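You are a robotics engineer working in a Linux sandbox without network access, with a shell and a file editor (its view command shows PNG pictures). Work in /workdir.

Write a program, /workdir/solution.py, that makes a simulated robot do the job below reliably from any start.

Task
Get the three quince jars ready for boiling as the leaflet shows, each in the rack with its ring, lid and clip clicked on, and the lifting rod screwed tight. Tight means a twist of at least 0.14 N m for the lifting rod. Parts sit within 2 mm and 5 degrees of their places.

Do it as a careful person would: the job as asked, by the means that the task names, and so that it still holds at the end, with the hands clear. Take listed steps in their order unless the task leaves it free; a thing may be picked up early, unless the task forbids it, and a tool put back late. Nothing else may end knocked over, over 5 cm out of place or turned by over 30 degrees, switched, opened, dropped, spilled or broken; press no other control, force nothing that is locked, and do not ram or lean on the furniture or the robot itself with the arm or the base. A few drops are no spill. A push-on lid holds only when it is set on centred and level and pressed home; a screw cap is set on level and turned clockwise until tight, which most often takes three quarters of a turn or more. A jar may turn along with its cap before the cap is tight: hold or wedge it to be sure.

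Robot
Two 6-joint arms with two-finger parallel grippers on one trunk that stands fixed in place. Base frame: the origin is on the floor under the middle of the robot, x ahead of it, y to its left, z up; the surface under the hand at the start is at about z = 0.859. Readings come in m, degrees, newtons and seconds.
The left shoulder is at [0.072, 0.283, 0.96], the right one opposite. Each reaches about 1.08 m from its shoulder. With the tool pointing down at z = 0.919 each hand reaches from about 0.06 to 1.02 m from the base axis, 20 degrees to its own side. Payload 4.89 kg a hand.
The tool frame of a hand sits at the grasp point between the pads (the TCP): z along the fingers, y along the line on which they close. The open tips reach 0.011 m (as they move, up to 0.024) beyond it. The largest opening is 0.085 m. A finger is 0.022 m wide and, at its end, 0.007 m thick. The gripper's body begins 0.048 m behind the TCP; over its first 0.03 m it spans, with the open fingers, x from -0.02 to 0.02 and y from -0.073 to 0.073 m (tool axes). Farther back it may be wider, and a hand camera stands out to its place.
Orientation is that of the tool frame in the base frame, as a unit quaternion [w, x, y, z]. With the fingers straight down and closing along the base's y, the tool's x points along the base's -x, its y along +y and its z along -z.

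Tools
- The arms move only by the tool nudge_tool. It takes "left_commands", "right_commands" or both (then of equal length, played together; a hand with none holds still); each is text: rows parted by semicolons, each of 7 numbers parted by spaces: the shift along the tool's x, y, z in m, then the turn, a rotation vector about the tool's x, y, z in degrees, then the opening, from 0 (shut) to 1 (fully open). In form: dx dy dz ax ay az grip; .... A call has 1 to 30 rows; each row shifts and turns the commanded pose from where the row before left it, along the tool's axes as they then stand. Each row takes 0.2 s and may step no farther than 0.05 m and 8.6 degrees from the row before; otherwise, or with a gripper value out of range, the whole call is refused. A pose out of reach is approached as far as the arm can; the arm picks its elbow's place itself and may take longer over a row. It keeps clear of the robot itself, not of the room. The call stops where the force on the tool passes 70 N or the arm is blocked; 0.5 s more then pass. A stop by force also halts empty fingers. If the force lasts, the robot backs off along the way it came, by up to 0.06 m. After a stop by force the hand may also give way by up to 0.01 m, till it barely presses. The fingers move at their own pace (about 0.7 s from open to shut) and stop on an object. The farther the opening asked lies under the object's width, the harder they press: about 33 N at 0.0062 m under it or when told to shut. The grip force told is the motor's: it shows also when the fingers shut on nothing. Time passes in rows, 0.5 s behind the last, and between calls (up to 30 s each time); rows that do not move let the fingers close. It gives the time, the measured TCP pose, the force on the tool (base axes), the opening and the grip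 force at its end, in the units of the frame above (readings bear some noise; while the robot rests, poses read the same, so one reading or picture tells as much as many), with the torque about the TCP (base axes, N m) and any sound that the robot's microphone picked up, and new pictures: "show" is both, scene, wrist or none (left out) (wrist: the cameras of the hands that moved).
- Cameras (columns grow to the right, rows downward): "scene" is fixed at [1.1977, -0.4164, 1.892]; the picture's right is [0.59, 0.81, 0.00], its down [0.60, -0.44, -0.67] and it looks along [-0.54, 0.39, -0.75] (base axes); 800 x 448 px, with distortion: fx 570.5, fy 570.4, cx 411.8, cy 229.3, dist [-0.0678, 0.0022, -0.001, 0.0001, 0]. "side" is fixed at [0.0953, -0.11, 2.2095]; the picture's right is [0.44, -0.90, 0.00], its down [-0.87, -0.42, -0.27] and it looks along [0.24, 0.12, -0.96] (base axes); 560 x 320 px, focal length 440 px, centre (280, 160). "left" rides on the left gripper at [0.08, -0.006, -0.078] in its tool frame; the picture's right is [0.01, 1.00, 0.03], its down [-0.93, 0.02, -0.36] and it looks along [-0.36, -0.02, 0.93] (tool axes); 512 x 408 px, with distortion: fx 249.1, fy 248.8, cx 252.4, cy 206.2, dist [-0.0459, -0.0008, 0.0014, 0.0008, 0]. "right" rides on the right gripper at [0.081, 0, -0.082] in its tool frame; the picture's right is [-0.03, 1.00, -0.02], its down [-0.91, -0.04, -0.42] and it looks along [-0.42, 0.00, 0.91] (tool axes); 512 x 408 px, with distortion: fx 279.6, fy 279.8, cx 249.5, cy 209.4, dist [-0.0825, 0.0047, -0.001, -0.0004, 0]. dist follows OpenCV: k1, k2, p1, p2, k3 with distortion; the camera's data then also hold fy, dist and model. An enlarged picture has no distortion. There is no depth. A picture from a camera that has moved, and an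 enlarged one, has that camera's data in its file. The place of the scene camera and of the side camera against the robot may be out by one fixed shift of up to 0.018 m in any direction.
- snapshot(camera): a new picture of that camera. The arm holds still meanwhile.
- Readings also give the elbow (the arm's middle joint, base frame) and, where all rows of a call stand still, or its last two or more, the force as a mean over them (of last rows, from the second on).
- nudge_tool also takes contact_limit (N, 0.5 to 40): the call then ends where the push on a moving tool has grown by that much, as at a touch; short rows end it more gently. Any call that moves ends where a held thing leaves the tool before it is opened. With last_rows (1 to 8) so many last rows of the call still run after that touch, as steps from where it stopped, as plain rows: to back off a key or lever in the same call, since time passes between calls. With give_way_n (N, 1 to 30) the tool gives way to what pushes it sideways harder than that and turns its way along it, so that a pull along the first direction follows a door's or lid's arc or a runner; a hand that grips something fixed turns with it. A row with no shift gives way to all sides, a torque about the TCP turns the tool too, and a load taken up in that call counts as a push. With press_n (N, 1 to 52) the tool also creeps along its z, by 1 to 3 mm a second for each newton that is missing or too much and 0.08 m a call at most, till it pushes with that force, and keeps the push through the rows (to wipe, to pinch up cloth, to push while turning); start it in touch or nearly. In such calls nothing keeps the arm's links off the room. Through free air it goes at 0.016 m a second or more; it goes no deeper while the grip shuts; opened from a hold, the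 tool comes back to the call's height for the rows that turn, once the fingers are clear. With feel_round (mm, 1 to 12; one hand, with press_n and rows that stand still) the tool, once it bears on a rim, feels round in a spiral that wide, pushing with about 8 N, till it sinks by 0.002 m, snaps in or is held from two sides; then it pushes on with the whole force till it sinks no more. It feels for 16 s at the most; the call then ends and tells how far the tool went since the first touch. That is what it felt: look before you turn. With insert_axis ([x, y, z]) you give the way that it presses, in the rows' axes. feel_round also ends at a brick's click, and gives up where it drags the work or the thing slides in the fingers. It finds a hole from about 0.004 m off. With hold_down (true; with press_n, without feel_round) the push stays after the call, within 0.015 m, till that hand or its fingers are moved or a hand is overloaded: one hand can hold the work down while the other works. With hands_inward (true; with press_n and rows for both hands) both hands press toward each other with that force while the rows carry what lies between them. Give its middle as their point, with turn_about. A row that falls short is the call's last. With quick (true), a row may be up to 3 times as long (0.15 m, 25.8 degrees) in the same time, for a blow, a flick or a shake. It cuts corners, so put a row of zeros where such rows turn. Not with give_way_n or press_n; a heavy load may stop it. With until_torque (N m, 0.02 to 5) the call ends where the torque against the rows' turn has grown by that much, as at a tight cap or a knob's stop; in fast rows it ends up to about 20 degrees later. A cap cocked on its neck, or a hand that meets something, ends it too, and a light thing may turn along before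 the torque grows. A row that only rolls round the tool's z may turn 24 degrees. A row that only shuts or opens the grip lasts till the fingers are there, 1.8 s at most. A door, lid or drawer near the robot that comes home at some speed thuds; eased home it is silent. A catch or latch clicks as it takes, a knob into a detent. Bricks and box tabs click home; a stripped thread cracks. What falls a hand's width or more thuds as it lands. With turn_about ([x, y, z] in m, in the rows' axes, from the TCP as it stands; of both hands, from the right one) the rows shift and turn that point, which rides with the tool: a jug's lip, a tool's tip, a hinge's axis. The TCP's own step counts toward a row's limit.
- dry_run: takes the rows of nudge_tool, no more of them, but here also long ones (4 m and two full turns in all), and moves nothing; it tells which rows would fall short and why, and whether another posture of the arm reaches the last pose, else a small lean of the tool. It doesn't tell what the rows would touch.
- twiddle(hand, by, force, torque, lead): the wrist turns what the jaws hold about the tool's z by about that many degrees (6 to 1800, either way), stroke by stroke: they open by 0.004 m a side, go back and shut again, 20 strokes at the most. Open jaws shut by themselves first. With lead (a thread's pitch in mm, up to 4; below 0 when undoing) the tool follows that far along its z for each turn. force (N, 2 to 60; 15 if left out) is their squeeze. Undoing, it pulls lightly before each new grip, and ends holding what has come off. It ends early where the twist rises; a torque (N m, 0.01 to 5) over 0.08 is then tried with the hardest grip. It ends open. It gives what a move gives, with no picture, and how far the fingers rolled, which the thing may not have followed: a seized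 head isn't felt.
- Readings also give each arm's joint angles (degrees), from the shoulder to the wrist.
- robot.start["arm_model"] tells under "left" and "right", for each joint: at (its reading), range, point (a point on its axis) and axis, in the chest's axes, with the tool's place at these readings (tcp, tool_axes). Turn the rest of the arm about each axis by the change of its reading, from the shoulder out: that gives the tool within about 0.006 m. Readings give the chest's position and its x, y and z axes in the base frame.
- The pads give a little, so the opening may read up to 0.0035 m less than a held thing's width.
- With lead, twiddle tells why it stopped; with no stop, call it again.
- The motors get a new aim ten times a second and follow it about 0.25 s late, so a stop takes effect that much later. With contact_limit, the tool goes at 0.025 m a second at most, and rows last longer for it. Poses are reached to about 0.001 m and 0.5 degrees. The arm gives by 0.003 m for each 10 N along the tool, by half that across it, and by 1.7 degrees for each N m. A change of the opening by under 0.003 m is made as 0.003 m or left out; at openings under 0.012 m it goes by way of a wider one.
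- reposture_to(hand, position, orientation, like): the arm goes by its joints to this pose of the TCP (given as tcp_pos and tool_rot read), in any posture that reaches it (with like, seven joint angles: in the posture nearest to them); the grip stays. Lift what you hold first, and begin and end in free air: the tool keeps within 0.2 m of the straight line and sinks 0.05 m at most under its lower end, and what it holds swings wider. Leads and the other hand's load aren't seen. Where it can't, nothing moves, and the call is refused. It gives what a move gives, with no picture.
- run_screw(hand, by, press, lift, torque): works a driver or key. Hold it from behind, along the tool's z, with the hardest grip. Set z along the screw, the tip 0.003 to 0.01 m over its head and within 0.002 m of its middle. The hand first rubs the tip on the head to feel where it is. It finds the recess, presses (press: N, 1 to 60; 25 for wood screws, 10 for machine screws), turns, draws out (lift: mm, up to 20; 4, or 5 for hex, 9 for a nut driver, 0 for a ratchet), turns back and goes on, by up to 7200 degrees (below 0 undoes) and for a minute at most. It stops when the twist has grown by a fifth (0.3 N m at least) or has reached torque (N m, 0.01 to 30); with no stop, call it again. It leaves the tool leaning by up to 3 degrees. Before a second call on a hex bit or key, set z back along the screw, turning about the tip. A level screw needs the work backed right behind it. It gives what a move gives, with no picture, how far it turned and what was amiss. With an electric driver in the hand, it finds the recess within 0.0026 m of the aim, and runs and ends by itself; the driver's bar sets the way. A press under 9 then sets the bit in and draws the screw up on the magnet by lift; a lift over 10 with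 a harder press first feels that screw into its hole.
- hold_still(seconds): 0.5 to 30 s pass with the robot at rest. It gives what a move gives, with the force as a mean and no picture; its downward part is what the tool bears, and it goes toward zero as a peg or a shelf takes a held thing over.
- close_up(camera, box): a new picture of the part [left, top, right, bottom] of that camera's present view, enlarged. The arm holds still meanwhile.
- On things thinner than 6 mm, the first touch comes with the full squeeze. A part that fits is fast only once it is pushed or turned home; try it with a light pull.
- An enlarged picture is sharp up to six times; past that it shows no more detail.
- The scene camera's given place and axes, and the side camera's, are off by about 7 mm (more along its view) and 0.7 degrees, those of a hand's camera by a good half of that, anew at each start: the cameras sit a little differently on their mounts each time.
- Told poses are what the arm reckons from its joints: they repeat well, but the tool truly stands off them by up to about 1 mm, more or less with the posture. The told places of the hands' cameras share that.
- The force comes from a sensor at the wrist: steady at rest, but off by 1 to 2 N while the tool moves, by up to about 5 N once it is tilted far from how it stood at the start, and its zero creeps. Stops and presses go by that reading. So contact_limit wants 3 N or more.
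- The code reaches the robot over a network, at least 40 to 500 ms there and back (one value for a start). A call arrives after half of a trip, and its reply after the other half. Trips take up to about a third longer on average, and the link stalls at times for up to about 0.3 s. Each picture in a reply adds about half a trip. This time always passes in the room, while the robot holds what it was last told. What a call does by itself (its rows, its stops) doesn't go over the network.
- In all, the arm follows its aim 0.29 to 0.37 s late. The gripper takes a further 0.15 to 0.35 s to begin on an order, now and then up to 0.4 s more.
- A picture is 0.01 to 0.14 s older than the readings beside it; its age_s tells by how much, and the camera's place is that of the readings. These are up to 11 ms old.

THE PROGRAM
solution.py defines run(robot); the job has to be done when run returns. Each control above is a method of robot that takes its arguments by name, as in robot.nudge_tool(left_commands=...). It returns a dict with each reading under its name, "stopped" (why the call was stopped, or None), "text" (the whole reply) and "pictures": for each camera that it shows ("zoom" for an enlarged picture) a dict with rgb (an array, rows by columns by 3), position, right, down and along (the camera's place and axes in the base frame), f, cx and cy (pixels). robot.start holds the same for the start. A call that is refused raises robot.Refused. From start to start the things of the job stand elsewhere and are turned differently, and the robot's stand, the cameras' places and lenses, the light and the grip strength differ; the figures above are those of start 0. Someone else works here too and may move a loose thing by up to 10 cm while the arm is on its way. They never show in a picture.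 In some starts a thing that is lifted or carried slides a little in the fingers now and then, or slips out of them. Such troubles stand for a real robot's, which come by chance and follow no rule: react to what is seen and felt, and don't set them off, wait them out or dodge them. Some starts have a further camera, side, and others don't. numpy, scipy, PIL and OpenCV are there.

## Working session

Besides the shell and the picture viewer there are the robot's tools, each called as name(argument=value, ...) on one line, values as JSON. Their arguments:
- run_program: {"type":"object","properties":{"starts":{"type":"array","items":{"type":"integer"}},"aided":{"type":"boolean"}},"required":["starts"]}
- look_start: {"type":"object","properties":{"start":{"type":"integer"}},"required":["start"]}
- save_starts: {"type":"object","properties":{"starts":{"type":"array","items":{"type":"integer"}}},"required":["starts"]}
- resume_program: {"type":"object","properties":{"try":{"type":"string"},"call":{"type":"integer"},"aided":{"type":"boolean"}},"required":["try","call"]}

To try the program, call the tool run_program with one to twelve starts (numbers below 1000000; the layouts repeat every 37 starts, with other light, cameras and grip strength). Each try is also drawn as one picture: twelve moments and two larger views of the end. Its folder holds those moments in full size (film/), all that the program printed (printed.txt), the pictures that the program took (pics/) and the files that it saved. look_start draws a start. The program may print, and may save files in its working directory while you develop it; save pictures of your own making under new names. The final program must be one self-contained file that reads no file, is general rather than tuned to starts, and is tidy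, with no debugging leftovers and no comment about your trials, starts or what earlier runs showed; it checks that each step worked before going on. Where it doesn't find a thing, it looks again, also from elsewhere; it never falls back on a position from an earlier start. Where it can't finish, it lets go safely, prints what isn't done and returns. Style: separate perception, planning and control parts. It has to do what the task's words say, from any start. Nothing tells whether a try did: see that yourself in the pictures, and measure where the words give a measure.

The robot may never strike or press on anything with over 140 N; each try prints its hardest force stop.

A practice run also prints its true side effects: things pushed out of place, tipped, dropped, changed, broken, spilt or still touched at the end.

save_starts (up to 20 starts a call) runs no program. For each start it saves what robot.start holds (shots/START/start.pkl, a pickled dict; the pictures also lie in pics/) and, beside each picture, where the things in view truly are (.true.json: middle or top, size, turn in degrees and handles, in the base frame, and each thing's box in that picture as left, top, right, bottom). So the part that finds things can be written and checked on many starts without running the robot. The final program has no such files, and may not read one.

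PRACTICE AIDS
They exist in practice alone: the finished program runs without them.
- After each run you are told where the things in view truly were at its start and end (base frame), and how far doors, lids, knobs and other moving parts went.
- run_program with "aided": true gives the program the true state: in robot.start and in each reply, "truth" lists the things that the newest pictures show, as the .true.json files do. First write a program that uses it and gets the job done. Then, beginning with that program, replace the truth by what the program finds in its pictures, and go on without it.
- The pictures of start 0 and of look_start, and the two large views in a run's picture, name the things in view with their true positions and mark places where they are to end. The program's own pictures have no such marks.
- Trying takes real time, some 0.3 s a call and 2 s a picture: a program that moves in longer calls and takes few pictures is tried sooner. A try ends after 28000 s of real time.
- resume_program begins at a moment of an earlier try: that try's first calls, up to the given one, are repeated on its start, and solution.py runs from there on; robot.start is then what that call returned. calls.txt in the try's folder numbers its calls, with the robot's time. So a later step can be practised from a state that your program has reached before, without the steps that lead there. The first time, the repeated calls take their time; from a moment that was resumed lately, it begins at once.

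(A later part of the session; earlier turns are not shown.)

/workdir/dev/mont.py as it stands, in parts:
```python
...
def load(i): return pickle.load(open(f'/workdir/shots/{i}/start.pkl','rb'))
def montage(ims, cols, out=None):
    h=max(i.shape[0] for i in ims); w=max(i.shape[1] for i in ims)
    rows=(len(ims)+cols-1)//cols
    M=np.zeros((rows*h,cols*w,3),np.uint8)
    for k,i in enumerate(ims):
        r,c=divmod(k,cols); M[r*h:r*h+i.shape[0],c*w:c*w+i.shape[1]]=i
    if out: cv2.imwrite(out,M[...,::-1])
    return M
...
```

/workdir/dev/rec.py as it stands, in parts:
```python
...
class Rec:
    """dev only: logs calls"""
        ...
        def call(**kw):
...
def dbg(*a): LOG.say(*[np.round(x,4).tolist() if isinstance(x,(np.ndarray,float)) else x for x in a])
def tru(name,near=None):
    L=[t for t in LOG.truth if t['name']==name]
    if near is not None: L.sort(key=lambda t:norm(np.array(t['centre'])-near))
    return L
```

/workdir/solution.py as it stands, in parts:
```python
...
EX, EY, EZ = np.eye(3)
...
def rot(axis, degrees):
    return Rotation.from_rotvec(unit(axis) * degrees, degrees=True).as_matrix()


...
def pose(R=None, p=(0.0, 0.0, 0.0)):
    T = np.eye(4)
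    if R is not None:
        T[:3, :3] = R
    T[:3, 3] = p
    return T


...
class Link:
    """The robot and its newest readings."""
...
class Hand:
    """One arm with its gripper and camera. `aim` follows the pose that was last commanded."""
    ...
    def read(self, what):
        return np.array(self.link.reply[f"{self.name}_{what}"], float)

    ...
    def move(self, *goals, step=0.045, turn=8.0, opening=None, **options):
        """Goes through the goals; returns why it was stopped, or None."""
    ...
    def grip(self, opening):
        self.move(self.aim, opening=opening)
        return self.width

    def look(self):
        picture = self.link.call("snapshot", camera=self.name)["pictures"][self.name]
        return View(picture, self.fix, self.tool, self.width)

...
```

```bash
cd /workdir && cat dev/src/a_geometry.py dev/src/b_shapes.py dev/src/c_view.py dev/src/g_hand.py dev/rec.py dev/util.py dev/mont.py dev/m.py
```

```text
import itertools

import cv2
import numpy as np
from scipy import ndimage
from scipy.optimize import least_squares
from scipy.spatial import cKDTree
from scipy.spatial.transform import Rotation

# ======================================================================================
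# Geometry: poses are 4 x 4 matrices, lengths are in metres and angles in degrees
# ======================================================================================

MM = 1e-3
EX, EY, EZ = np.eye(3)
DOWN = np.diag([-1.0, 1.0, -1.0])


def unit(v):
    v = np.asarray(v, float)
    return v / np.maximum(np.linalg.norm(v, axis=-1, keepdims=True), 1e-12)


def norm(v):
    return np.linalg.norm(v, axis=-1)


def rot(axis, degrees):
    return Rotation.from_rotvec(unit(axis) * degrees, degrees=True).as_matrix()


def rotvec(R):
    return Rotation.from_matrix(R).as_rotvec(degrees=True)


def pose(R=None, p=(0.0, 0.0, 0.0)):
    T = np.eye(4)
    if R is not None:
        T[:3, :3] = R
    T[:3, 3] = p
    return T


def small_pose(x):
    """The pose for a shift x[:3] and a rotation vector x[3:] in radians."""
    return pose(Rotation.from_rotvec(x[3:6]).as_matrix(), x[:3])


def inverse(T):
    return pose(T[:3, :3].T, -T[:3, :3].T @ T[:3, 3])


def apply(T, points):
    return np.asarray(points, float) @ T[:3, :3].T + T[:3, 3]


def shifted(T, by):
    return pose(T[:3, :3], T[:3, 3] + by)


def axes(z, x=None, y=None):
    """The rotation with this z axis whose x (or y) axis is nearest to the one given."""
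    z = unit(z)
    if y is not None:
        x = np.cross(y, z)
    elif x is None:
        x = EX if abs(z[0]) < 0.9 else EY
    y = unit(np.cross(z, x))
    return np.column_stack([np.cross(y, z), y, z])


def heading(v):
    return np.degrees(np.arctan2(v[1], v[0]))


def direction(degrees):
    a = np.radians(degrees)
    return np.stack([np.cos(a), np.sin(a), 0 * a], -1)


def angle_between(a, b):
    return np.degrees(np.arccos(np.clip(unit(a) @ unit(b), -1, 1)))


def wrap(degrees, period=360.0):
    return (degrees + period / 2) % period - period / 2


def circle(radius, z=0.0, n=48):
    return direction(np.arange(n) * 360.0 / n) * radius + EZ * z


# ======================================================================================
# Shapes of the parts at full scale (the scale of a set is measured on its rack)
# ======================================================================================

NOMINAL_TABLE = 0.859
PLATE_HEIGHT = 8 * MM
COLLAR_HEIGHT = 15 * MM
HOLE_PITCH = 12 * MM
RACK_HOLES = np.array([(i, j, 0) for i in range(-7, 8) for j in range(-7, 8)
                       if 1 < i * i + j * j <= 50]) * HOLE_PITCH
SEATS = direction(np.array([90.0, 210.0, 330.0])) * 55 * MM


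# ======================================================================================
# Perception: cameras and the rack, whose grid of holes also calibrates the hand cameras
# ======================================================================================

class View:
    """One picture with its camera. `fix` corrects the camera pose that the robot tells."""

    def __init__(self, picture, fix=None, tool=None, width=None):
        self.rgb = np.ascontiguousarray(picture["rgb"])
        frame = np.column_stack([picture["right"], picture["down"], picture["along"]])
        self.told = pose(Rotation.from_matrix(frame).as_matrix(), picture["position"])
        self.T = self.told if fix is None else self.told @ fix
        self.f = np.array([picture["f"], picture.get("fy", picture["f"])], float)
        self.centre = np.array([picture["cx"], picture["cy"]], float) - 0.5
        self.dist = np.array(picture.get("dist", np.zeros(5)), float)
        self.size = np.array(self.rgb.shape[1::-1])
        self.tool, self.width = tool, width

    @property
    def eye(self):
        return self.T[:3, 3]

    def project(self, points, T=None):
        q = apply(inverse(self.T if T is None else T), points)
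        depth = np.maximum(q[..., 2], 1e-4)
        x, y = q[..., 0] / depth, q[..., 1] / depth
        k1, k2, p1, p2, k3 = self.dist
        r2 = np.minimum(x * x + y * y, 2.8)
        gain = 1 + r2 * (k1 + r2 * (k2 + r2 * k3))
        u = x * gain + 2 * p1 * x * y + p2 * (r2 + 2 * x * x)
        v = y * gain + p1 * (r2 + 2 * y * y) + 2 * p2 * x * y
        return np.stack([u, v], -1) * self.f + self.centre

    def rays(self, pixels):
        pixels = np.asarray(pixels, float)
        K = np.array([[self.f[0], 0, self.centre[0]], [0, self.f[1], self.centre[1]], [0, 0, 1]])
        xy = cv2.undistortPoints(pixels.reshape(-1, 1, 2), K, self.dist).reshape(-1, 2)
        along = np.c_[xy, np.ones(len(xy))] @ self.T[:3, :3].T
        return unit(along).reshape(pixels.shape[:-1] + (3,))

    def on_plane(self, pixels, z):
        rays = self.rays(pixels)
        return self.eye + rays * ((z - self.eye[2]) / np.minimum(rays[..., 2], -1e-3))[..., None]

    def inside(self, pixels, margin=1):
        return ((pixels >= margin) & (pixels <= self.size - 1 - margin)).all(-1)

    def pixel_size(self, point):
        """The length that one pixel covers at this point."""
        return max((point - self.eye) @ self.T[:3, 2], 0.02) / self.f[0]


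def dark_dots(view, radius_px):
    """Centres of the round dark spots of about this radius."""
    level = np.log(view.rgb.astype(np.float32).mean(2) + 12)
    r = cv2.GaussianBlur(level, (0, 0), radius_px) - cv2.GaussianBlur(level, (0, 0), radius_px / 2)
    peak = (r == cv2.dilate(r, np.ones((5, 5)))) & (r > 0.07)
    y, x = np.array(np.nonzero(peak[2:-2, 2:-2])) + 2
    gx, gy = (r[y, x + 1] - r[y, x - 1]) / 2, (r[y + 1, x] - r[y - 1, x]) / 2
    xx, yy = r[y, x + 1] + r[y, x - 1] - 2 * r[y, x], r[y + 1, x] + r[y - 1, x] - 2 * r[y, x]
    xy = (r[y + 1, x + 1] + r[y - 1, x - 1] - r[y + 1, x - 1] - r[y - 1, x + 1]) / 4
    det = np.maximum(xx * yy - xy * xy, 1e-12)
    centres = np.c_[x - (yy * gx - xy * gy) / det, y - (xx * gy - xy * gx) / det]
    return centres[det > 0.19 * (xx + yy) ** 2]


def lattice_members(points, pitch):
    """Indices of the biggest patch of points that have square-grid neighbours."""
    if len(points) < 20:
        return np.zeros(0, int)
    gap, near = cKDTree(points).query(points, 5)
    step = points[near[:, 1:]] - points[:, None]
    good = np.abs(gap[:, 1:] / pitch - 1) < 0.16
    square = np.abs((np.exp(4j * np.arctan2(step[..., 1], step[..., 0])) * good).sum(1))
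    members = np.nonzero(square > 1.9)[0]
    if len(members) < 12:
        return np.zeros(0, int)
    patches = cKDTree(points[members]).query_ball_point(points[members], 8 * pitch)
    return members[max(patches, key=len)]


def holes_showing(T, eye, scale):
    """Which of the holes the collars leave in sight of this eye."""
    holes = RACK_HOLES * scale
    to_eye = apply(inverse(T), eye) - holes
    showing = np.ones(len(holes), bool)
    for z in np.linspace(0, COLLAR_HEIGHT * scale, 5):
        through = holes + to_eye * (z / to_eye[:, 2:])
        reach = norm(through[:, None, :2] - SEATS[:, :2] * scale)
        showing &= (np.abs(reach - 28.7 * MM * scale) > 2.8 * MM).all(1)
    return showing


def spot_rack(view, z):
    """The pose of the empty rack and its apparent scale, taking its plate to be at height z."""
    pixel = (view.eye[2] - z) / max(-view.T[2, 2], 0.5) / view.f[0]
    dots = dark_dots(view, max(2.4 * MM / pixel, 1.5))
    if len(dots) < 60:
        return None
    points = view.on_plane(dots, z)[:, :2]
    patch = points[lattice_members(points, 0.965 * HOLE_PITCH)]
    if len(patch) < 40:
        return None
    middle = patch.mean(0)
    turns, pitches = np.meshgrid(np.arange(0, 90, 0.5), np.arange(0.82, 1.12, 0.005) * HOLE_PITCH)
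    waves = [np.exp(2j * np.pi * (direction(turns + a)[..., :2] / pitches[..., None])
                    @ (patch - middle).T).mean(-1) for a in (0, 90)]
    best = np.unravel_index(np.argmax(np.abs(waves[0]) + np.abs(waves[1])), turns.shape)
    turn, pitch = turns[best], pitches[best]
    frame = rot(EZ, turn)[:2, :2]
    origin = middle + frame @ [np.angle(w[best]) for w in waves] * pitch / (2 * np.pi)
    grid = (points - origin) @ frame / pitch
    seen = {tuple(ij) for ij in np.round(grid[norm(grid - np.round(grid)) < 0.2]).astype(int)}
    cells = np.round(RACK_HOLES[:, :2] / HOLE_PITCH)
    ranked = []
    for i, j, quarter in itertools.product(range(-4, 5), range(-4, 5), range(4)):
        T = pose(rot(EZ, turn + 90 * quarter), [*(origin + frame @ [i, j] * pitch), z])
        where = np.round(cells @ rot(EZ, 90 * quarter)[:2, :2].T + [i, j]).astype(int)
        found = np.array([tuple(ij) in seen for ij in where])
        showing = holes_showing(T, view.eye, pitch / HOLE_PITCH)
        ranked.append(((found & showing).sum() - (found & ~showing).sum(), T))
    ranked.sort(key=lambda entry: -entry[0])
    if ranked[0][0] < 60 or ranked[0][0] < ranked[1][0] + 10:
        return None
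    return ranked[0][1], pitch / HOLE_PITCH


def match_holes(view, rack, scale):
    """Pairs the holes of a rack that stands about there with the spots in the picture."""
    holes = RACK_HOLES[holes_showing(rack, view.eye, scale)]
    pixel = view.pixel_size(rack[:3, 3])
    dots = dark_dots(view, max(2.4 * MM / pixel, 1.5))
    if len(dots) < 10:
        return holes[:0], dots[:0]
    expected = view.project(apply(rack, holes * scale))
    gap, nearest = cKDTree(dots).query(expected)
    keep = gap < 4.5 * MM / pixel
    for limit in (2.0, 1.0, 0.6):
        if keep.sum() < 10:
            return holes[:0], dots[:0]
        basis = np.c_[expected, np.ones(len(expected))]
        trend = np.linalg.lstsq(basis[keep], dots[nearest[keep]], rcond=None)[0]
        gap, nearest = cKDTree(dots).query(basis @ trend)
        keep = gap < limit * MM / pixel
    return holes[keep], dots[nearest[keep]]


def calibrate(views, z):
    """The camera's correction, the rack's pose and the parts' scale from views of the rack."""
    sightings = []
    for view in views:
        spotted = spot_rack(view, z)
        if spotted:
            holes, dots = match_holes(view, *spotted)
            if len(holes) > 30:
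                sightings.append((view, holes, dots, spotted))
    if len(sightings) < max(len(views) - 2, 2):
        return None
    rack, scale = sightings[-1][3]

    def misses(x):
        T = rack @ small_pose(x[6:12])
        return [(view.project(apply(T, holes * x[12]), view.told @ small_pose(x[:6])) - dots)
                * view.pixel_size(rack[:3, 3]) / MM for view, holes, dots, _ in sightings]

    def residual(x):
        return np.r_[np.concatenate(misses(x)).ravel(), x[:3] / 0.02, x[3:6] / 0.04]

    x = least_squares(residual, np.r_[np.zeros(12), scale], loss="soft_l1", f_scale=0.3,
                      x_scale="jac").x
    if max(np.median(norm(miss)) for miss in misses(x)) > 1.0:
        return None
    return small_pose(x[:6]), rack @ small_pose(x[6:12]), x[12]


# ======================================================================================
# Control: the two hands
# ======================================================================================

FULL_OPENING = 0.085


class Link:
    """The robot and its newest readings."""

    def __init__(self, robot):
        self.robot = robot
        self.reply = robot.start

    def call(self, tool, **arguments):
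        reply = getattr(self.robot, tool)(**arguments)
        if "left_tcp_pos" in reply:
            self.reply = reply
        return reply


class Hand:
    """One arm with its gripper and camera. `aim` follows the pose that was last commanded."""

    def __init__(self, link, name):
        self.link, self.name = link, name
        self.aim = self.tool
        self.opening = min(self.width, FULL_OPENING)
        self.fix = np.eye(4)
        self.lens = View(link.robot.start["pictures"][name])
        self.mount = inverse(self.tool) @ self.lens.told

    def read(self, what):
        return np.array(self.link.reply[f"{self.name}_{what}"], float)

    @property
    def tool(self):
        R = Rotation.from_quat(np.roll(self.read("tool_rot"), -1)).as_matrix()
        return pose(R, self.read("tcp_pos"))

    @property
    def width(self):
        return float(self.read("grip_width"))

    def rows(self, goals, step, turn):
        """The straight way through the goals, as (row, pose after it)."""
        rows, last = [], self.aim
        for goal in goals:
            start = last
            shift, spin = goal[:3, 3] - start[:3, 3], rotvec(start[:3, :3].T @ goal[:3, :3])
            count = int(np.ceil(max(norm(shift) / step, norm(spin) / turn, 1)))
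            for share in np.arange(1, count + 1) / count:
                here = pose(start[:3, :3] @ rot(spin, norm(spin) * share),
                            start[:3, 3] + shift * share)
                change = inverse(last) @ here
                numbers = [*change[:3, 3], *rotvec(change[:3, :3]), self.opening / FULL_OPENING]
                rows.append((" ".join(f"{n:.6f}" for n in numbers), here))
                last = here
        return rows

    def move(self, *goals, step=0.045, turn=8.0, opening=None, **options):
        """Goes through the goals; returns why it was stopped, or None."""
        if opening is not None:
            self.opening = float(np.clip(opening, 0, FULL_OPENING))
        rows = self.rows(goals, step, turn)
        for first in range(0, len(rows), 30):
            batch = rows[first:first + 30]
            commands = {f"{self.name}_commands": ";".join(row for row, _ in batch)}
            stopped = self.link.call("nudge_tool", **commands, **options)["stopped"]
            self.aim = batch[-1][1]
            lag = inverse(self.aim) @ self.tool
            if stopped or norm(lag[:3, 3]) > 1.5 * MM or norm(rotvec(lag[:3, :3])) > 0.6:
                self.aim = self.tool
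            if stopped:
                return stopped
        return None

    def settle(self, goal, tolerance=0.35 * MM):
        """Works off what is left between the measured pose and the goal."""
        for _ in range(4):
            miss = inverse(self.tool) @ goal
            if norm(miss[:2, 3]) < tolerance and norm(rotvec(miss[:3, :3])) < 0.4:
                return
            self.move(self.aim @ miss)

    def grip(self, opening):
        self.move(self.aim, opening=opening)
        return self.width

    def look(self):
        picture = self.link.call("snapshot", camera=self.name)["pictures"][self.name]
        return View(picture, self.fix, self.tool, self.width)

    def look_at(self, point, radius):
        """An enlarged picture of the ball of this radius around the point."""
        camera = self.tool @ self.mount @ self.fix
        rim = point + circle(radius, n=12) @ axes(point - camera[:3, 3]).T
        pixels = self.lens.project(rim, camera)
        size = self.lens.size
        half = size / 2 * np.clip((np.ptp(pixels, axis=0) / size).max(), 1 / 6, 1)
        middle = np.clip((pixels.min(0) + pixels.max(0)) / 2, half, size - half)
        box = [int(round(n)) for n in (*(middle - half), *(middle + half))]
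        picture = self.link.call("close_up", camera=self.name, box=box)["pictures"]["zoom"]
        return View(picture, self.fix, self.tool, self.width)

    def viewpoint(self, point, R, distance):
        """The tool pose of orientation R whose camera has the point in the middle."""
        camera = pose(R) @ self.mount
        return pose(R, point - camera[:3, 2] * distance - camera[:3, 3])


import pickle, time, json
class Rec:
    """dev only: logs calls"""
    def __init__(s,robot):
        s.r=robot; s.start=robot.start; s.Refused=robot.Refused; s.n=0; s.f=open('log.txt','w'); s.truth=robot.start.get('truth'); s.t0=time.time()
        global LOG; LOG=s
        if not all(h in s.start.get('pictures',{}) for h in ('left','right')) or 'left_tcp_pos' not in s.start:
            st=dict(robot.hold_still(seconds=0.5)); st['pictures']={h:robot.snapshot(camera=h)['pictures'][h] for h in ('left','right')}
            if 'arm_model' in s.start: st['arm_model']=s.start['arm_model']
            s.start=st; s.n=3
    def say(s,*a): print(*a,file=s.f,flush=True)
    def __getattr__(s,tool):
        def call(**kw):
            t=time.time()
            rep=getattr(s.r,tool)(**kw); s.n+=1
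            h='left' if 'left_commands' in kw else 'right' if 'right_commands' in kw else kw.get('hand')
            o={k:(v.count(';')+1 if 'commands' in k else v) for k,v in kw.items()}
            line=f'#{s.n} [{time.time()-s.t0:.0f}s] t={rep.get("t")} {tool} {o}'
            if h: line+=f' p={rep[h+"_tcp_pos"]} F={rep[h+"_force"]} M={rep[h+"_torque"]} w={rep[h+"_grip_width"]} ff={rep[h+"_finger_force"]}'
            if rep.get('stopped'): line+=' STOP: '+str(rep['stopped'])
            extra=[l for l in rep['text'].split('\n') if l and not l.startswith(('left_','right_','t:','chest','left joints','right joints','stops so far','stopped in'))]
            if extra and tool not in('close_up','snapshot'): line+=' | '+' / '.join(extra)
            s.say(line)
            if rep.get('truth'): s.truth=rep['truth']
            return rep
        return call
def dbg(*a): LOG.say(*[np.round(x,4).tolist() if isinstance(x,(np.ndarray,float)) else x for x in a])
def tru(name,near=None):
    L=[t for t in LOG.truth if t['name']==name]
    if near is not None: L.sort(key=lambda t:norm(np.array(t['centre'])-near))
    return L
import sys,time,pickle,glob,json; sys.path.insert(0,'/workdir'); sys.path.insert(0,'/workdir/dev')
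from mont import *
for _f in sorted(glob.glob('/workdir/dev/src/*.py')): exec(compile(open(_f).read(),_f,'exec'))
def mk(d):
    v=View.__new__(View); v.__dict__.update(d); return v
def rect(v,T,xr,yr,res=0.1,grid=5,s=1):
    gx=np.arange(xr[0],xr[1],res); gy=np.arange(yr[1],yr[0],-res); X,Y=np.meshgrid(gx,gy)
    uv=v.project(apply(T,np.stack([X,Y,0*X],-1)*MM*s)).astype(np.float32)
    im=cv2.remap(v.rgb,uv[...,0],uv[...,1],cv2.INTER_CUBIC)
    for x in np.arange(np.ceil(xr[0]/grid)*grid,xr[1],grid):
        c=int(round((x-xr[0])/res)); im[::4,c]=(255,255,0); cv2.putText(im,str(int(x)),(c,12),0,0.35,(255,0,0),1)
    for y in np.arange(np.ceil(yr[0]/grid+.01)*grid,yr[1],grid):
        c=int(round((yr[1]-y)/res)); im[c,::4]=(255,255,0); cv2.putText(im,str(int(y)),(0,c),0,0.35,(255,0,0),1)
    return im
def pic(f):
    p=json.load(open(f[:-4]+'.json')); p['rgb']=cv2.imread(f)[...,::-1]; return p
import pickle, numpy as np, cv2, sys
def load(i): return pickle.load(open(f'/workdir/shots/{i}/start.pkl','rb'))
def montage(ims, cols, out=None):
    h=max(i.shape[0] for i in ims); w=max(i.shape[1] for i in ims)
    rows=(len(ims)+cols-1)//cols
    M=np.zeros((rows*h,cols*w,3),np.uint8)
    for k,i in enumerate(ims):
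        r,c=divmod(k,cols); M[r*h:r*h+i.shape[0],c*w:c*w+i.shape[1]]=i
    if out: cv2.imwrite(out,M[...,::-1])
    return M
import json
def truth(i):
    s=load(i); th={}
    for c in s['pictures']:
        for t in json.load(open(f'/workdir/shots/{i}/pics/000_{c}.true.json'))['things']:
            th[(t['name'],tuple(t['centre']))]=t
    return [th[k] for k in sorted(th)]
import sys,cv2,numpy as np,glob
sys.path.insert(0,'/workdir/dev')
from mont import montage
# usage: m.py cols rot180(0/1) scale files...
cols=int(sys.argv[1]); rot=int(sys.argv[2]); sc=float(sys.argv[3]); ims=[]
for f in sys.argv[4:]:
    i=cv2.imread(f)[...,::-1]
    if rot: i=i[::-1,::-1]
    i=np.ascontiguousarray(cv2.resize(i,None,fx=sc,fy=sc,interpolation=cv2.INTER_AREA if sc<1 else cv2.INTER_CUBIC))
    cv2.putText(i,f.split('/')[-1][:-4],(3,14),0,0.5,(255,255,0),1)
    ims.append(i)
montage(ims,cols,'/workdir/view/m.png')
```

resume_program(try="009_start29", call=213, aided=true)

```text
start 29: the program ran to its end; ended at 584 s after 52 calls; force stops 0; side effects: the hand isn't clear of pj handle; picture: runs/010_start29/film.png
truly, at the start (base frame, m): bottling rack middle [0.489, 0.015, 0.884], turned -102.0 degrees; bottling jar middle [0.382, 0.333, 0.917], turned -135.0 degrees; rubber ring middle [0.556, -0.182, 0.891], turned -15.0 degrees; glass lid middle [0.442, -0.129, 0.888], turned -173.0 degrees; bottling jar middle [0.631, 0.404, 0.917], turned -143.0 degrees; rubber ring middle [0.542, -0.27, 0.891], turned -10.0 degrees; glass lid middle [0.35, -0.257, 0.888], turned 76.0 degrees; bottling jar middle [0.597, 0.253, 0.917], turned 58.0 degrees; rubber ring middle [0.53, -0.35, 0.891], turned -180.0 degrees; glass lid middle [0.413, -0.362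, 0.888], turned -69.0 degrees; spring clip middle [0.584, 0.342, 0.887], turned -46.0 degrees; spring clip middle [0.415, 0.233, 0.887], turned 13.0 degrees; spring clip middle [0.512, 0.221, 0.903], turned 74.0 degrees; lifting rod middle [0.503, 0.405, 0.893], turned 14.0 degrees; bottling rack left board middle [0.518, 0.303, 0.89], turned -106.0 degrees; hazelnut cup middle [0.659, -0.467, 0.907], turned -122.0 degrees
truly, at the end (base frame, m): bottling rack middle [0.488, 0.016, 0.884], turned -102.0 degrees; bottling jar middle [0.542, 0.004, 0.913], turned -136.0 degrees; rubber ring middle [0.548, 0.003, 0.942], turned 0.0 degrees; glass lid middle [0.543, 0.004, 0.95], turned -173.0 degrees; bottling jar middle [0.452, -0.025, 0.913], turned -143.0 degrees; rubber ring middle [0.477, 0.07, 0.942], turned -1.0 degrees; glass lid middle [0.405, -0.278, 0.888], turned 77.0 degrees; bottling jar middle [0.471, 0.069, 0.913], turned 58.0 degrees; rubber ring middle [0.446, -0.025, 0.942], turned 179.0 degrees; glass lid middle [0.452, -0.025, 0.95], turned -65.0 degrees; spring clip middle [0.584, 0.342, 0.887], turned -46.0 degrees; spring clip middle [0.415, 0.233, 0.887], turned 13.0 degrees; spring clip middle [0.512, 0.221, 0.903], turned 74.0 degrees; lifting rod middle [0.488, 0.016, 0.961], turned -120.0 degrees; bottling rack left board middle [0.518, 0.303, 0.89], turned -106.0 degrees; bottling rack leaflet middle [0.759, -0.122, 1.002], turned -92.0 degrees
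```

```bash
cd /workdir && D=$(ls -dt runs/*|head -1); grep -E "STOP|\||^[^#]" $D/log.txt | cut -c1-700; python3 dev/m.py 4 1 0.65 $D/pics/*zoom.png; ls $D/pics
```

```text
[-0.9679, -0.2413, 0.0698] [-0.9679, -0.2413, 0.0699]
[{'name': 'lifting rod', 'centre': [0.52, 0.189, 1.03], 'size': [0.032, 0.032, 0.143], 'yaw': 87.0, 'tilt': 45, 'foot_top_z': [0.967, 1.092]}] [0.5196, 0.188, 1.0286]
both [-0.3, -0.2, -0.7] [1.5, -0.6, 1.0]
[{'name': 'lifting rod', 'centre': [0.489, 0.016, 0.977], 'size': [0.032, 0.032, 0.143], 'yaw': 87.0, 'tilt': 1, 'foot_top_z': [0.905, 1.049]}] [0.4888, 0.0149, 1.0527]
#29 [54s] t=357.9 nudge_tool {'right_commands': 21, 'contact_limit': 4} p=[0.4884, 0.0157, 1.0446] F=[-0.7, 1.7, -0.1] M=[-0.13, -0.02, 0.02] w=0.0317 ff=32.3 STOP: stopped in row 10 (right hand): the force on the tool changed by as much as was asked; the commanded pose now lies on the row's line, as far along as the tool got
[{'name': 'lifting rod', 'centre': [0.489, 0.015, 0.969], 'size': [0.032, 0.032, 0.143], 'yaw': 87.0, 'tilt': 0, 'foot_top_z': [0.897, 1.04]}] [-0.0003, 0.0005, -0.0007]
#32 [108s] t=389.6 twiddle {'hand': 'right', 'by': 360, 'lead': 1.25, 'torque': 0.2} p=[0.489, 0.016, 1.0439] F=[-0.4, 0.2, -0.2] M=[-0.04, -0.05, 0.02] w=0.0475 ff=0.1 | fingers rolled: 360.0 / strokes: 4
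[{'name': 'lifting rod', 'centre': [0.489, 0.015, 0.967], 'size': [0.032, 0.032, 0.143], 'yaw': 87.0, 'tilt': 0, 'foot_top_z': [0.896, 1.039]}] [{'name': 'bottling rack', 'centre': [0.489, 0.015, 0.884], 'size': [0.182, 0.182, 0.03], 'yaw': -102.0, 'tilt': 0, 'foot_top_z': [0.869, 0.899]}] [0.0003, 0.0008, -0.0014] [33.3, 15.9, 0.0, 86.2, 101.7, 91.2, 32.9]
#35 [157s] t=421.9 twiddle {'hand': 'right', 'by': 360, 'lead': 1.25, 'torque': 0.2} p=[0.4886, 0.0161, 1.0431] F=[0.2, 0.2, -0.3] M=[-0.05, 0.03, 0.04] w=0.0475 ff=0.0 | fingers rolled: 360.0 / strokes: 4
[{'name': 'lifting rod', 'centre': [0.489, 0.015, 0.966], 'size': [0.032, 0.032, 0.143], 'yaw': 87.0, 'tilt': 0, 'foot_top_z': [0.895, 1.038]}] [{'name': 'bottling rack', 'centre': [0.489, 0.015, 0.884], 'size': [0.182, 0.182, 0.03], 'yaw': -102.0, 'tilt': 0, 'foot_top_z': [0.869, 0.899]}] [-0.0001, 0.0009, -0.0022] [33.3, 15.8, 0.0, 86.5, 102.0, 91.1, 32.8]
#38 [209s] t=455.1 twiddle {'hand': 'right', 'by': 360, 'lead': 1.25, 'torque': 0.2} p=[0.4885, 0.0161, 1.0414] F=[-0.2, -0.3, -0.2] M=[0.01, -0.03, 0.01] w=0.0472 ff=0.1 | fingers rolled: 360.0 / strokes: 4
[{'name': 'lifting rod', 'centre': [0.489, 0.015, 0.965], 'size': [0.032, 0.032, 0.143], 'yaw': 86.0, 'tilt': 0, 'foot_top_z': [0.893, 1.037]}] [{'name': 'bottling rack', 'centre': [0.489, 0.015, 0.884], 'size': [0.182, 0.182, 0.03], 'yaw': -102.0, 'tilt': 0, 'foot_top_z': [0.869, 0.899]}] [-0.0002, 0.0009, -0.0039] [33.3, 15.9, 0.0, 86.7, 102.3, 91.2, 32.8]
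#41 [261s] t=487.8 twiddle {'hand': 'right', 'by': 360, 'lead': 1.25, 'torque': 0.2} p=[0.4883, 0.016, 1.0399] F=[-0.2, 0.0, -0.2] M=[-0.02, -0.02, 0.04] w=0.0472 ff=0.1 | fingers rolled: 360.0 / strokes: 4
[{'name': 'lifting rod', 'centre': [0.489, 0.015, 0.964], 'size': [0.032, 0.032, 0.143], 'yaw': 85.0, 'tilt': 0, 'foot_top_z': [0.892, 1.035]}] [{'name': 'bottling rack', 'centre': [0.489, 0.015, 0.884], 'size': [0.182, 0.182, 0.03], 'yaw': -102.0, 'tilt': 0, 'foot_top_z': [0.869, 0.899]}] [-0.0004, 0.0008, -0.0054] [33.3, 15.9, 0.0, 86.9, 102.5, 91.1, 32.1]
#44 [318s] t=521.0 twiddle {'hand': 'right', 'by': 360, 'lead': 1.25, 'torque': 0.2} p=[0.4881, 0.016, 1.0389] F=[-0.2, 0.6, -0.7] M=[-0.1, -0.02, 0.03] w=0.0472 ff=0.0 | fingers rolled: 360.0 / strokes: 4
[{'name': 'lifting rod', 'centre': [0.489, 0.015, 0.962], 'size': [0.032, 0.032, 0.143], 'yaw': 83.0, 'tilt': 0, 'foot_top_z': [0.891, 1.034]}] [{'name': 'bottling rack', 'centre': [0.489, 0.015, 0.884], 'size': [0.182, 0.182, 0.03], 'yaw': -102.0, 'tilt': 0, 'foot_top_z': [0.869, 0.899]}] [-0.0006, 0.0008, -0.0064] [33.4, 15.9, 0.0, 87.0, 102.6, 91.3, 32.3]
#47 [376s] t=554.3 twiddle {'hand': 'right', 'by': 360, 'lead': 1.25, 'torque': 0.2} p=[0.4882, 0.0158, 1.0376] F=[-0.2, 0.3, 0.3] M=[-0.06, -0.03, 0.02] w=0.0472 ff=0.0 | fingers rolled: 360.0 / strokes: 4
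[{'name': 'lifting rod', 'centre': [0.489, 0.015, 0.961], 'size': [0.032, 0.032, 0.143], 'yaw': 81.0, 'tilt': 0, 'foot_top_z': [0.89, 1.033]}] [{'name': 'bottling rack', 'centre': [0.489, 0.015, 0.884], 'size': [0.182, 0.182, 0.03], 'yaw': -102.0, 'tilt': 0, 'foot_top_z': [0.869, 0.899]}] [-0.0005, 0.0006, -0.0077] [33.3, 15.9, 0.0, 87.2, 102.8, 91.2, 32.5]
#50 [427s] t=583.2 twiddle {'hand': 'right', 'by': 360, 'lead': 1.25, 'torque': 0.2} p=[0.4882, 0.0164, 1.0369] F=[-0.3, 0.4, -0.6] M=[-0.07, -0.04, 0.05] w=0.0472 ff=0.1 STOP: the twist at the wrist rose to the torque asked for | fingers rolled: 193.0 / strokes: 4 / stopped: the twist at the wrist rose to the torque asked for
[{'name': 'lifting rod', 'centre': [0.488, 0.016, 0.961], 'size': [0.032, 0.032, 0.143], 'yaw': -120.0, 'tilt': 0, 'foot_top_z': [0.889, 1.032]}] [{'name': 'bottling rack', 'centre': [0.488, 0.016, 0.884], 'size': [0.182, 0.182, 0.03], 'yaw': -102.0, 'tilt': 0, 'foot_top_z': [0.869, 0.899]}] [-0.0005, 0.0012, -0.0084] [33.5, 16.0, 0.0, 87.1, 102.9, 91.5, 4.6]
253_left.json
253_left.png
254_right.json
254_right.png
262_left.json
262_left.png
265_right.json
265_right.png
267_right.json
267_right.png
268_left.json
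268_left.png
272_zoom.json
272_zoom.png
273_zoom.json
273_zoom.png
278_right.json
278_right.png
279_zoom.json
279_zoom.png
281_zoom.json
281_zoom.png
283_right.json
283_right.png
284_zoom.json
284_zoom.png
287_right.json
287_right.png
288_zoom.json
288_zoom.png
291_right.json
291_right.png
292_zoom.json
292_zoom.png
295_right.json
295_right.png
296_zoom.json
296_zoom.png
299_right.json
299_right.png
300_zoom.json
300_zoom.png
303_right.json
303_right.png
304_zoom.json
304_zoom.png
307_right.json
307_right.png
308_zoom.json
308_zoom.png
310_right.json
310_right.png
311_zoom.json
311_zoom.png
```

View /workdir/view/m.png

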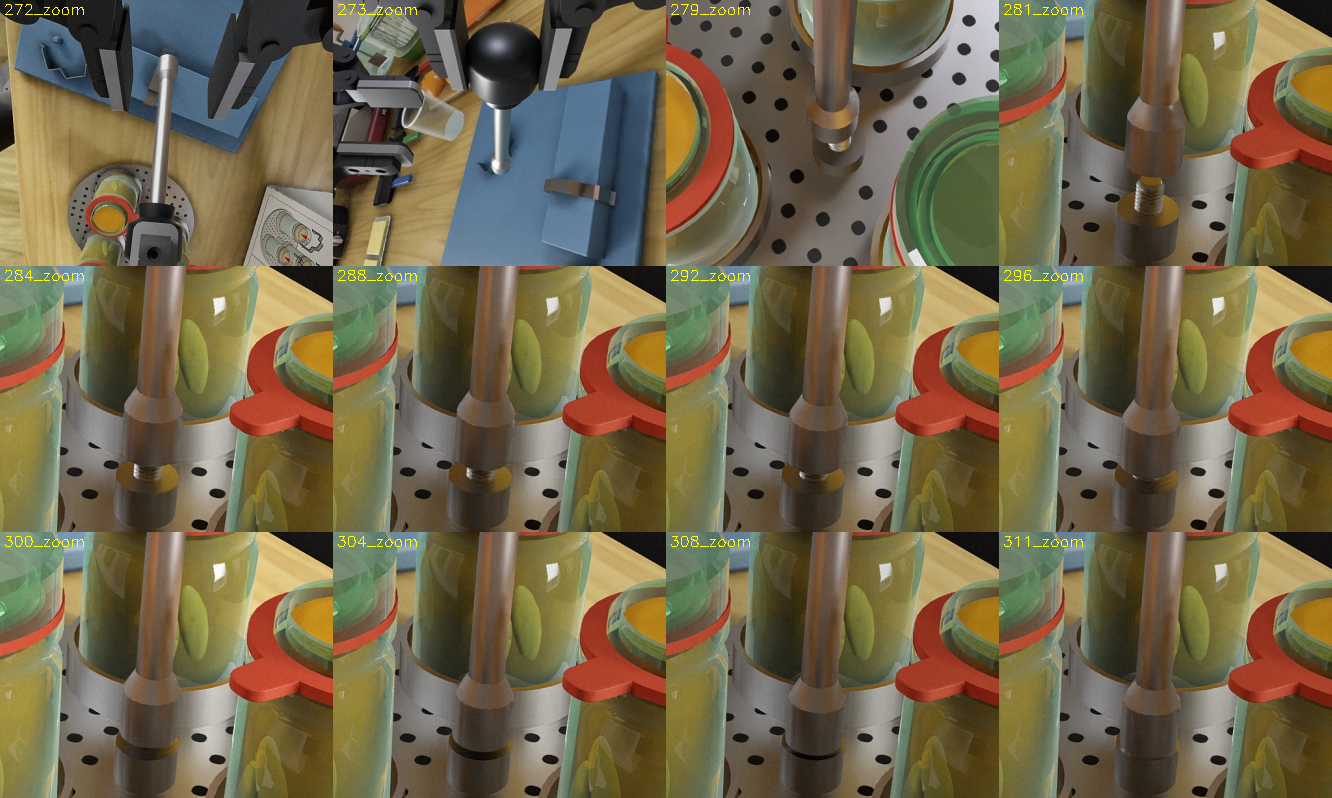

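```bash
cd /workdir && tail -5 runs/010_start29/calls.txt
cat > dev/exp7.py <<'E'
def run(robot):
    robot=Rec(robot); link=Link(robot); L=Hand(link,'left'); R=Hand(link,'right'); s=.989
    for tq in (.2,.25,.3,.4,.55):
        rep=link.call('twiddle',hand='right',by=60,lead=1.25,torque=tq); R.look(); dbg(tq,tru('lifting rod'),tru('bottling rack'),R.read('joint angles'))
        if tq==.2:
            R.aim=R.tool; R.grip(0); 
            for k in range(6):
                R.move(R.aim@pose(rot(EZ,1.5))); dbg(R.read('torque'),R.read('joint angles'))
            R.look(); dbg(tq,tru('lifting rod'),tru('bottling rack'));R.grip(.047); dbg(R.read('torque'))
E
cat dev/src/{a_,b_,c_,g_}*.py dev/rec.py dev/exp7.py > solution.py
```

```text
261 554.5 s snapshot
262 554.8 s close_up
263 583.2 s twiddle
264 583.4 s snapshot
265 583.7 s close_up
```

resume_program(try="010_start29", call=263, aided=true)

```text
start 29: the program ran to its end; ended at 664 s after 22 calls; force stops 0; side effects: the hand isn't clear of pj handle; picture: runs/011_start29/film.png
truly, at the start (base frame, m): bottling rack middle [0.489, 0.015, 0.884], turned -102.0 degrees; bottling jar middle [0.382, 0.333, 0.917], turned -135.0 degrees; rubber ring middle [0.556, -0.182, 0.891], turned -15.0 degrees; glass lid middle [0.442, -0.129, 0.888], turned -173.0 degrees; bottling jar middle [0.631, 0.404, 0.917], turned -143.0 degrees; rubber ring middle [0.542, -0.27, 0.891], turned -10.0 degrees; glass lid middle [0.35, -0.257, 0.888], turned 76.0 degrees; bottling jar middle [0.597, 0.253, 0.917], turned 58.0 degrees; rubber ring middle [0.53, -0.35, 0.891], turned -180.0 degrees; glass lid middle [0.413, -0.362, 0.888], turned -69.0 degrees; spring clip middle [0.584, 0.342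, 0.887], turned -46.0 degrees; spring clip middle [0.415, 0.233, 0.887], turned 13.0 degrees; spring clip middle [0.512, 0.221, 0.903], turned 74.0 degrees; lifting rod middle [0.503, 0.405, 0.893], turned 14.0 degrees; bottling rack left board middle [0.518, 0.303, 0.89], turned -106.0 degrees; hazelnut cup middle [0.659, -0.467, 0.907], turned -122.0 degrees
truly, at the end (base frame, m): bottling rack middle [0.488, 0.016, 0.884], turned -103.0 degrees; bottling jar middle [0.542, 0.004, 0.913], turned -136.0 degrees; rubber ring middle [0.548, 0.003, 0.942], turned 0.0 degrees; glass lid middle [0.543, 0.004, 0.95], turned -173.0 degrees; bottling jar middle [0.452, -0.025, 0.913], turned -143.0 degrees; rubber ring middle [0.477, 0.07, 0.942], turned -1.0 degrees; glass lid middle [0.405, -0.278, 0.888], turned 77.0 degrees; bottling jar middle [0.471, 0.069, 0.913], turned 58.0 degrees; rubber ring middle [0.446, -0.025, 0.942], turned 179.0 degrees; glass lid middle [0.452, -0.025, 0.95], turned -65.0 degrees; spring clip middle [0.584, 0.342, 0.887], turned -46.0 degrees; spring clip middle [0.415, 0.233, 0.887], turned 13.0 degrees; spring clip middle [0.512, 0.221, 0.903], turned 74.0 degrees; lifting rod middle [0.488, 0.016, 0.961], turned -125.0 degrees; bottling rack left board middle [0.518, 0.303, 0.89], turned -106.0 degrees; bottling rack leaflet middle [0.759, -0.122, 1.002], turned -92.0 degrees
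```

```bash
cd /workdir && D=$(ls -dt runs/*|head -1); grep -E "STOP|\||^[^#]" $D/log.txt | cut -c1-420
```

```text
#4 [28s] t=598.1 twiddle {'hand': 'right', 'by': 60, 'lead': 1.25, 'torque': 0.2} p=[0.4882, 0.0166, 1.0372] F=[0.2, 0.5, -0.3] M=[-0.1, 0.02, 0.03] w=0.0472 ff=0.1 STOP: the twist at the wrist rose to the torque asked for | fingers rolled: 0.0 / strokes: 2 / stopped: the twist at the wrist rose to the torque asked for
0.2 [{'name': 'lifting rod', 'centre': [0.488, 0.016, 0.961], 'size': [0.032, 0.032, 0.143], 'yaw': -123.0, 'tilt': 0, 'foot_top_z': [0.889, 1.032]}] [{'name': 'bottling rack', 'centre': [0.488, 0.016, 0.884], 'size': [0.182, 0.182, 0.03], 'yaw': -102.0, 'tilt': 0, 'foot_top_z': [0.869, 0.899]}] [33.5, 16.1, 0.0, 87.0, 102.6, 91.4, 6.6]
[-0.11, -0.02, 0.29] [33.5, 16.1, 0.0, 86.9, 102.5, 91.4, 7.6]
[-0.06, -0.01, 0.28] [33.5, 16.2, 0.0, 86.8, 102.4, 91.4, 9.3]
[-0.03, 0.05, 0.38] [33.4, 16.2, 0.0, 86.7, 102.2, 91.2, 10.4]
[0.12, 0.1, 0.43] [33.4, 16.0, 0.0, 87.2, 102.9, 91.3, 11.7]
[0.11, 0.18, 0.49] [33.4, 16.0, 0.0, 87.1, 102.8, 91.2, 13.2]
[0.08, 0.16, 0.6] [33.4, 16.0, 0.0, 87.1, 102.8, 91.3, 14.7]
0.2 [{'name': 'lifting rod', 'centre': [0.488, 0.016, 0.961], 'size': [0.032, 0.032, 0.143], 'yaw': -126.0, 'tilt': 0, 'foot_top_z': [0.889, 1.032]}] [{'name': 'bottling rack', 'centre': [0.488, 0.016, 0.884], 'size': [0.182, 0.182, 0.03], 'yaw': -102.0, 'tilt': 0, 'foot_top_z': [0.869, 0.899]}]
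[-0.08, 0.0, 0.04]
#15 [81s] t=622.1 twiddle {'hand': 'right', 'by': 60, 'lead': 1.25, 'torque': 0.25} p=[0.4874, 0.0161, 1.0374] F=[0.2, 0.9, -0.2] M=[-0.12, 0.03, 0.04] w=0.0465 ff=0.0 STOP: the twist at the wrist rose to the torque asked for | fingers rolled: 0.0 / strokes: 2 / stopped: the twist at the wrist rose to the torque asked for
0.25 [{'name': 'lifting rod', 'centre': [0.488, 0.016, 0.961], 'size': [0.032, 0.032, 0.143], 'yaw': -124.0, 'tilt': 0, 'foot_top_z': [0.889, 1.032]}] [{'name': 'bottling rack', 'centre': [0.488, 0.016, 0.884], 'size': [0.182, 0.182, 0.03], 'yaw': -103.0, 'tilt': 0, 'foot_top_z': [0.869, 0.899]}] [33.3, 16.0, 0.0, 87.1, 102.5, 90.9, 18.5]
#17 [104s] t=635.7 twiddle {'hand': 'right', 'by': 60, 'lead': 1.25, 'torque': 0.3} p=[0.4872, 0.0161, 1.0375] F=[0.1, 0.3, -0.7] M=[-0.06, 0.05, 0.02] w=0.0475 ff=0.0 STOP: the twist at the wrist rose to the torque asked for | fingers rolled: 0.0 / strokes: 2 / stopped: the twist at the wrist rose to the torque asked for
0.3 [{'name': 'lifting rod', 'centre': [0.488, 0.016, 0.961], 'size': [0.032, 0.032, 0.143], 'yaw': -124.0, 'tilt': 0, 'foot_top_z': [0.889, 1.032]}] [{'name': 'bottling rack', 'centre': [0.488, 0.016, 0.884], 'size': [0.182, 0.182, 0.03], 'yaw': -103.0, 'tilt': 0, 'foot_top_z': [0.869, 0.899]}] [33.2, 16.1, 0.0, 86.9, 102.2, 90.7, 25.2]
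#19 [128s] t=649.8 twiddle {'hand': 'right', 'by': 60, 'lead': 1.25, 'torque': 0.4} p=[0.4872, 0.0162, 1.0377] F=[-0.1, 0.1, 0.2] M=[-0.02, 0.01, 0.03] w=0.0472 ff=0.1 STOP: the twist at the wrist rose to the torque asked for | fingers rolled: 1.0 / strokes: 2 / stopped: the twist at the wrist rose to the torque asked for
0.4 [{'name': 'lifting rod', 'centre': [0.488, 0.016, 0.961], 'size': [0.032, 0.032, 0.143], 'yaw': -124.0, 'tilt': 0, 'foot_top_z': [0.889, 1.032]}] [{'name': 'bottling rack', 'centre': [0.488, 0.016, 0.884], 'size': [0.182, 0.182, 0.03], 'yaw': -103.0, 'tilt': 0, 'foot_top_z': [0.869, 0.899]}] [33.1, 16.0, 0.0, 86.8, 102.1, 90.4, 37.2]
#21 [154s] t=664.0 twiddle {'hand': 'right', 'by': 60, 'lead': 1.25, 'torque': 0.55} p=[0.4871, 0.0166, 1.0377] F=[-0.1, 0.2, -0.3] M=[-0.04, -0.01, 0.03] w=0.0472 ff=0.1 STOP: the twist at the wrist rose to the torque asked for | fingers rolled: 6.0 / strokes: 2 / stopped: the twist at the wrist rose to the torque asked for
0.55 [{'name': 'lifting rod', 'centre': [0.488, 0.016, 0.961], 'size': [0.032, 0.032, 0.143], 'yaw': -125.0, 'tilt': 0, 'foot_top_z': [0.889, 1.032]}] [{'name': 'bottling rack', 'centre': [0.488, 0.016, 0.884], 'size': [0.182, 0.182, 0.03], 'yaw': -103.0, 'tilt': 0, 'foot_top_z': [0.869, 0.899]}] [33.0, 15.9, 0.0, 87.0, 102.3, 90.1, 59.7]
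```

```bash
cd /workdir && python3 - <<'E'
import sys; sys.path.insert(0,'dev')
from util import *
ims=[]
for i in (0,2,14,18,25,36):
    s=load(i); 
    ims+= [s['pictures']['left']['rgb'][::-1,::-1]]
montage(ims,3,'view/m.png')
E
python3 - <<'E'
import sys; sys.path.insert(0,'/workdir/dev')
from util import *
montage([load(i)['pictures']['scene']['rgb'] for i in (0,14,18,36)],2,'/workdir/view/n.png')
E
```

```text
(no output)
```

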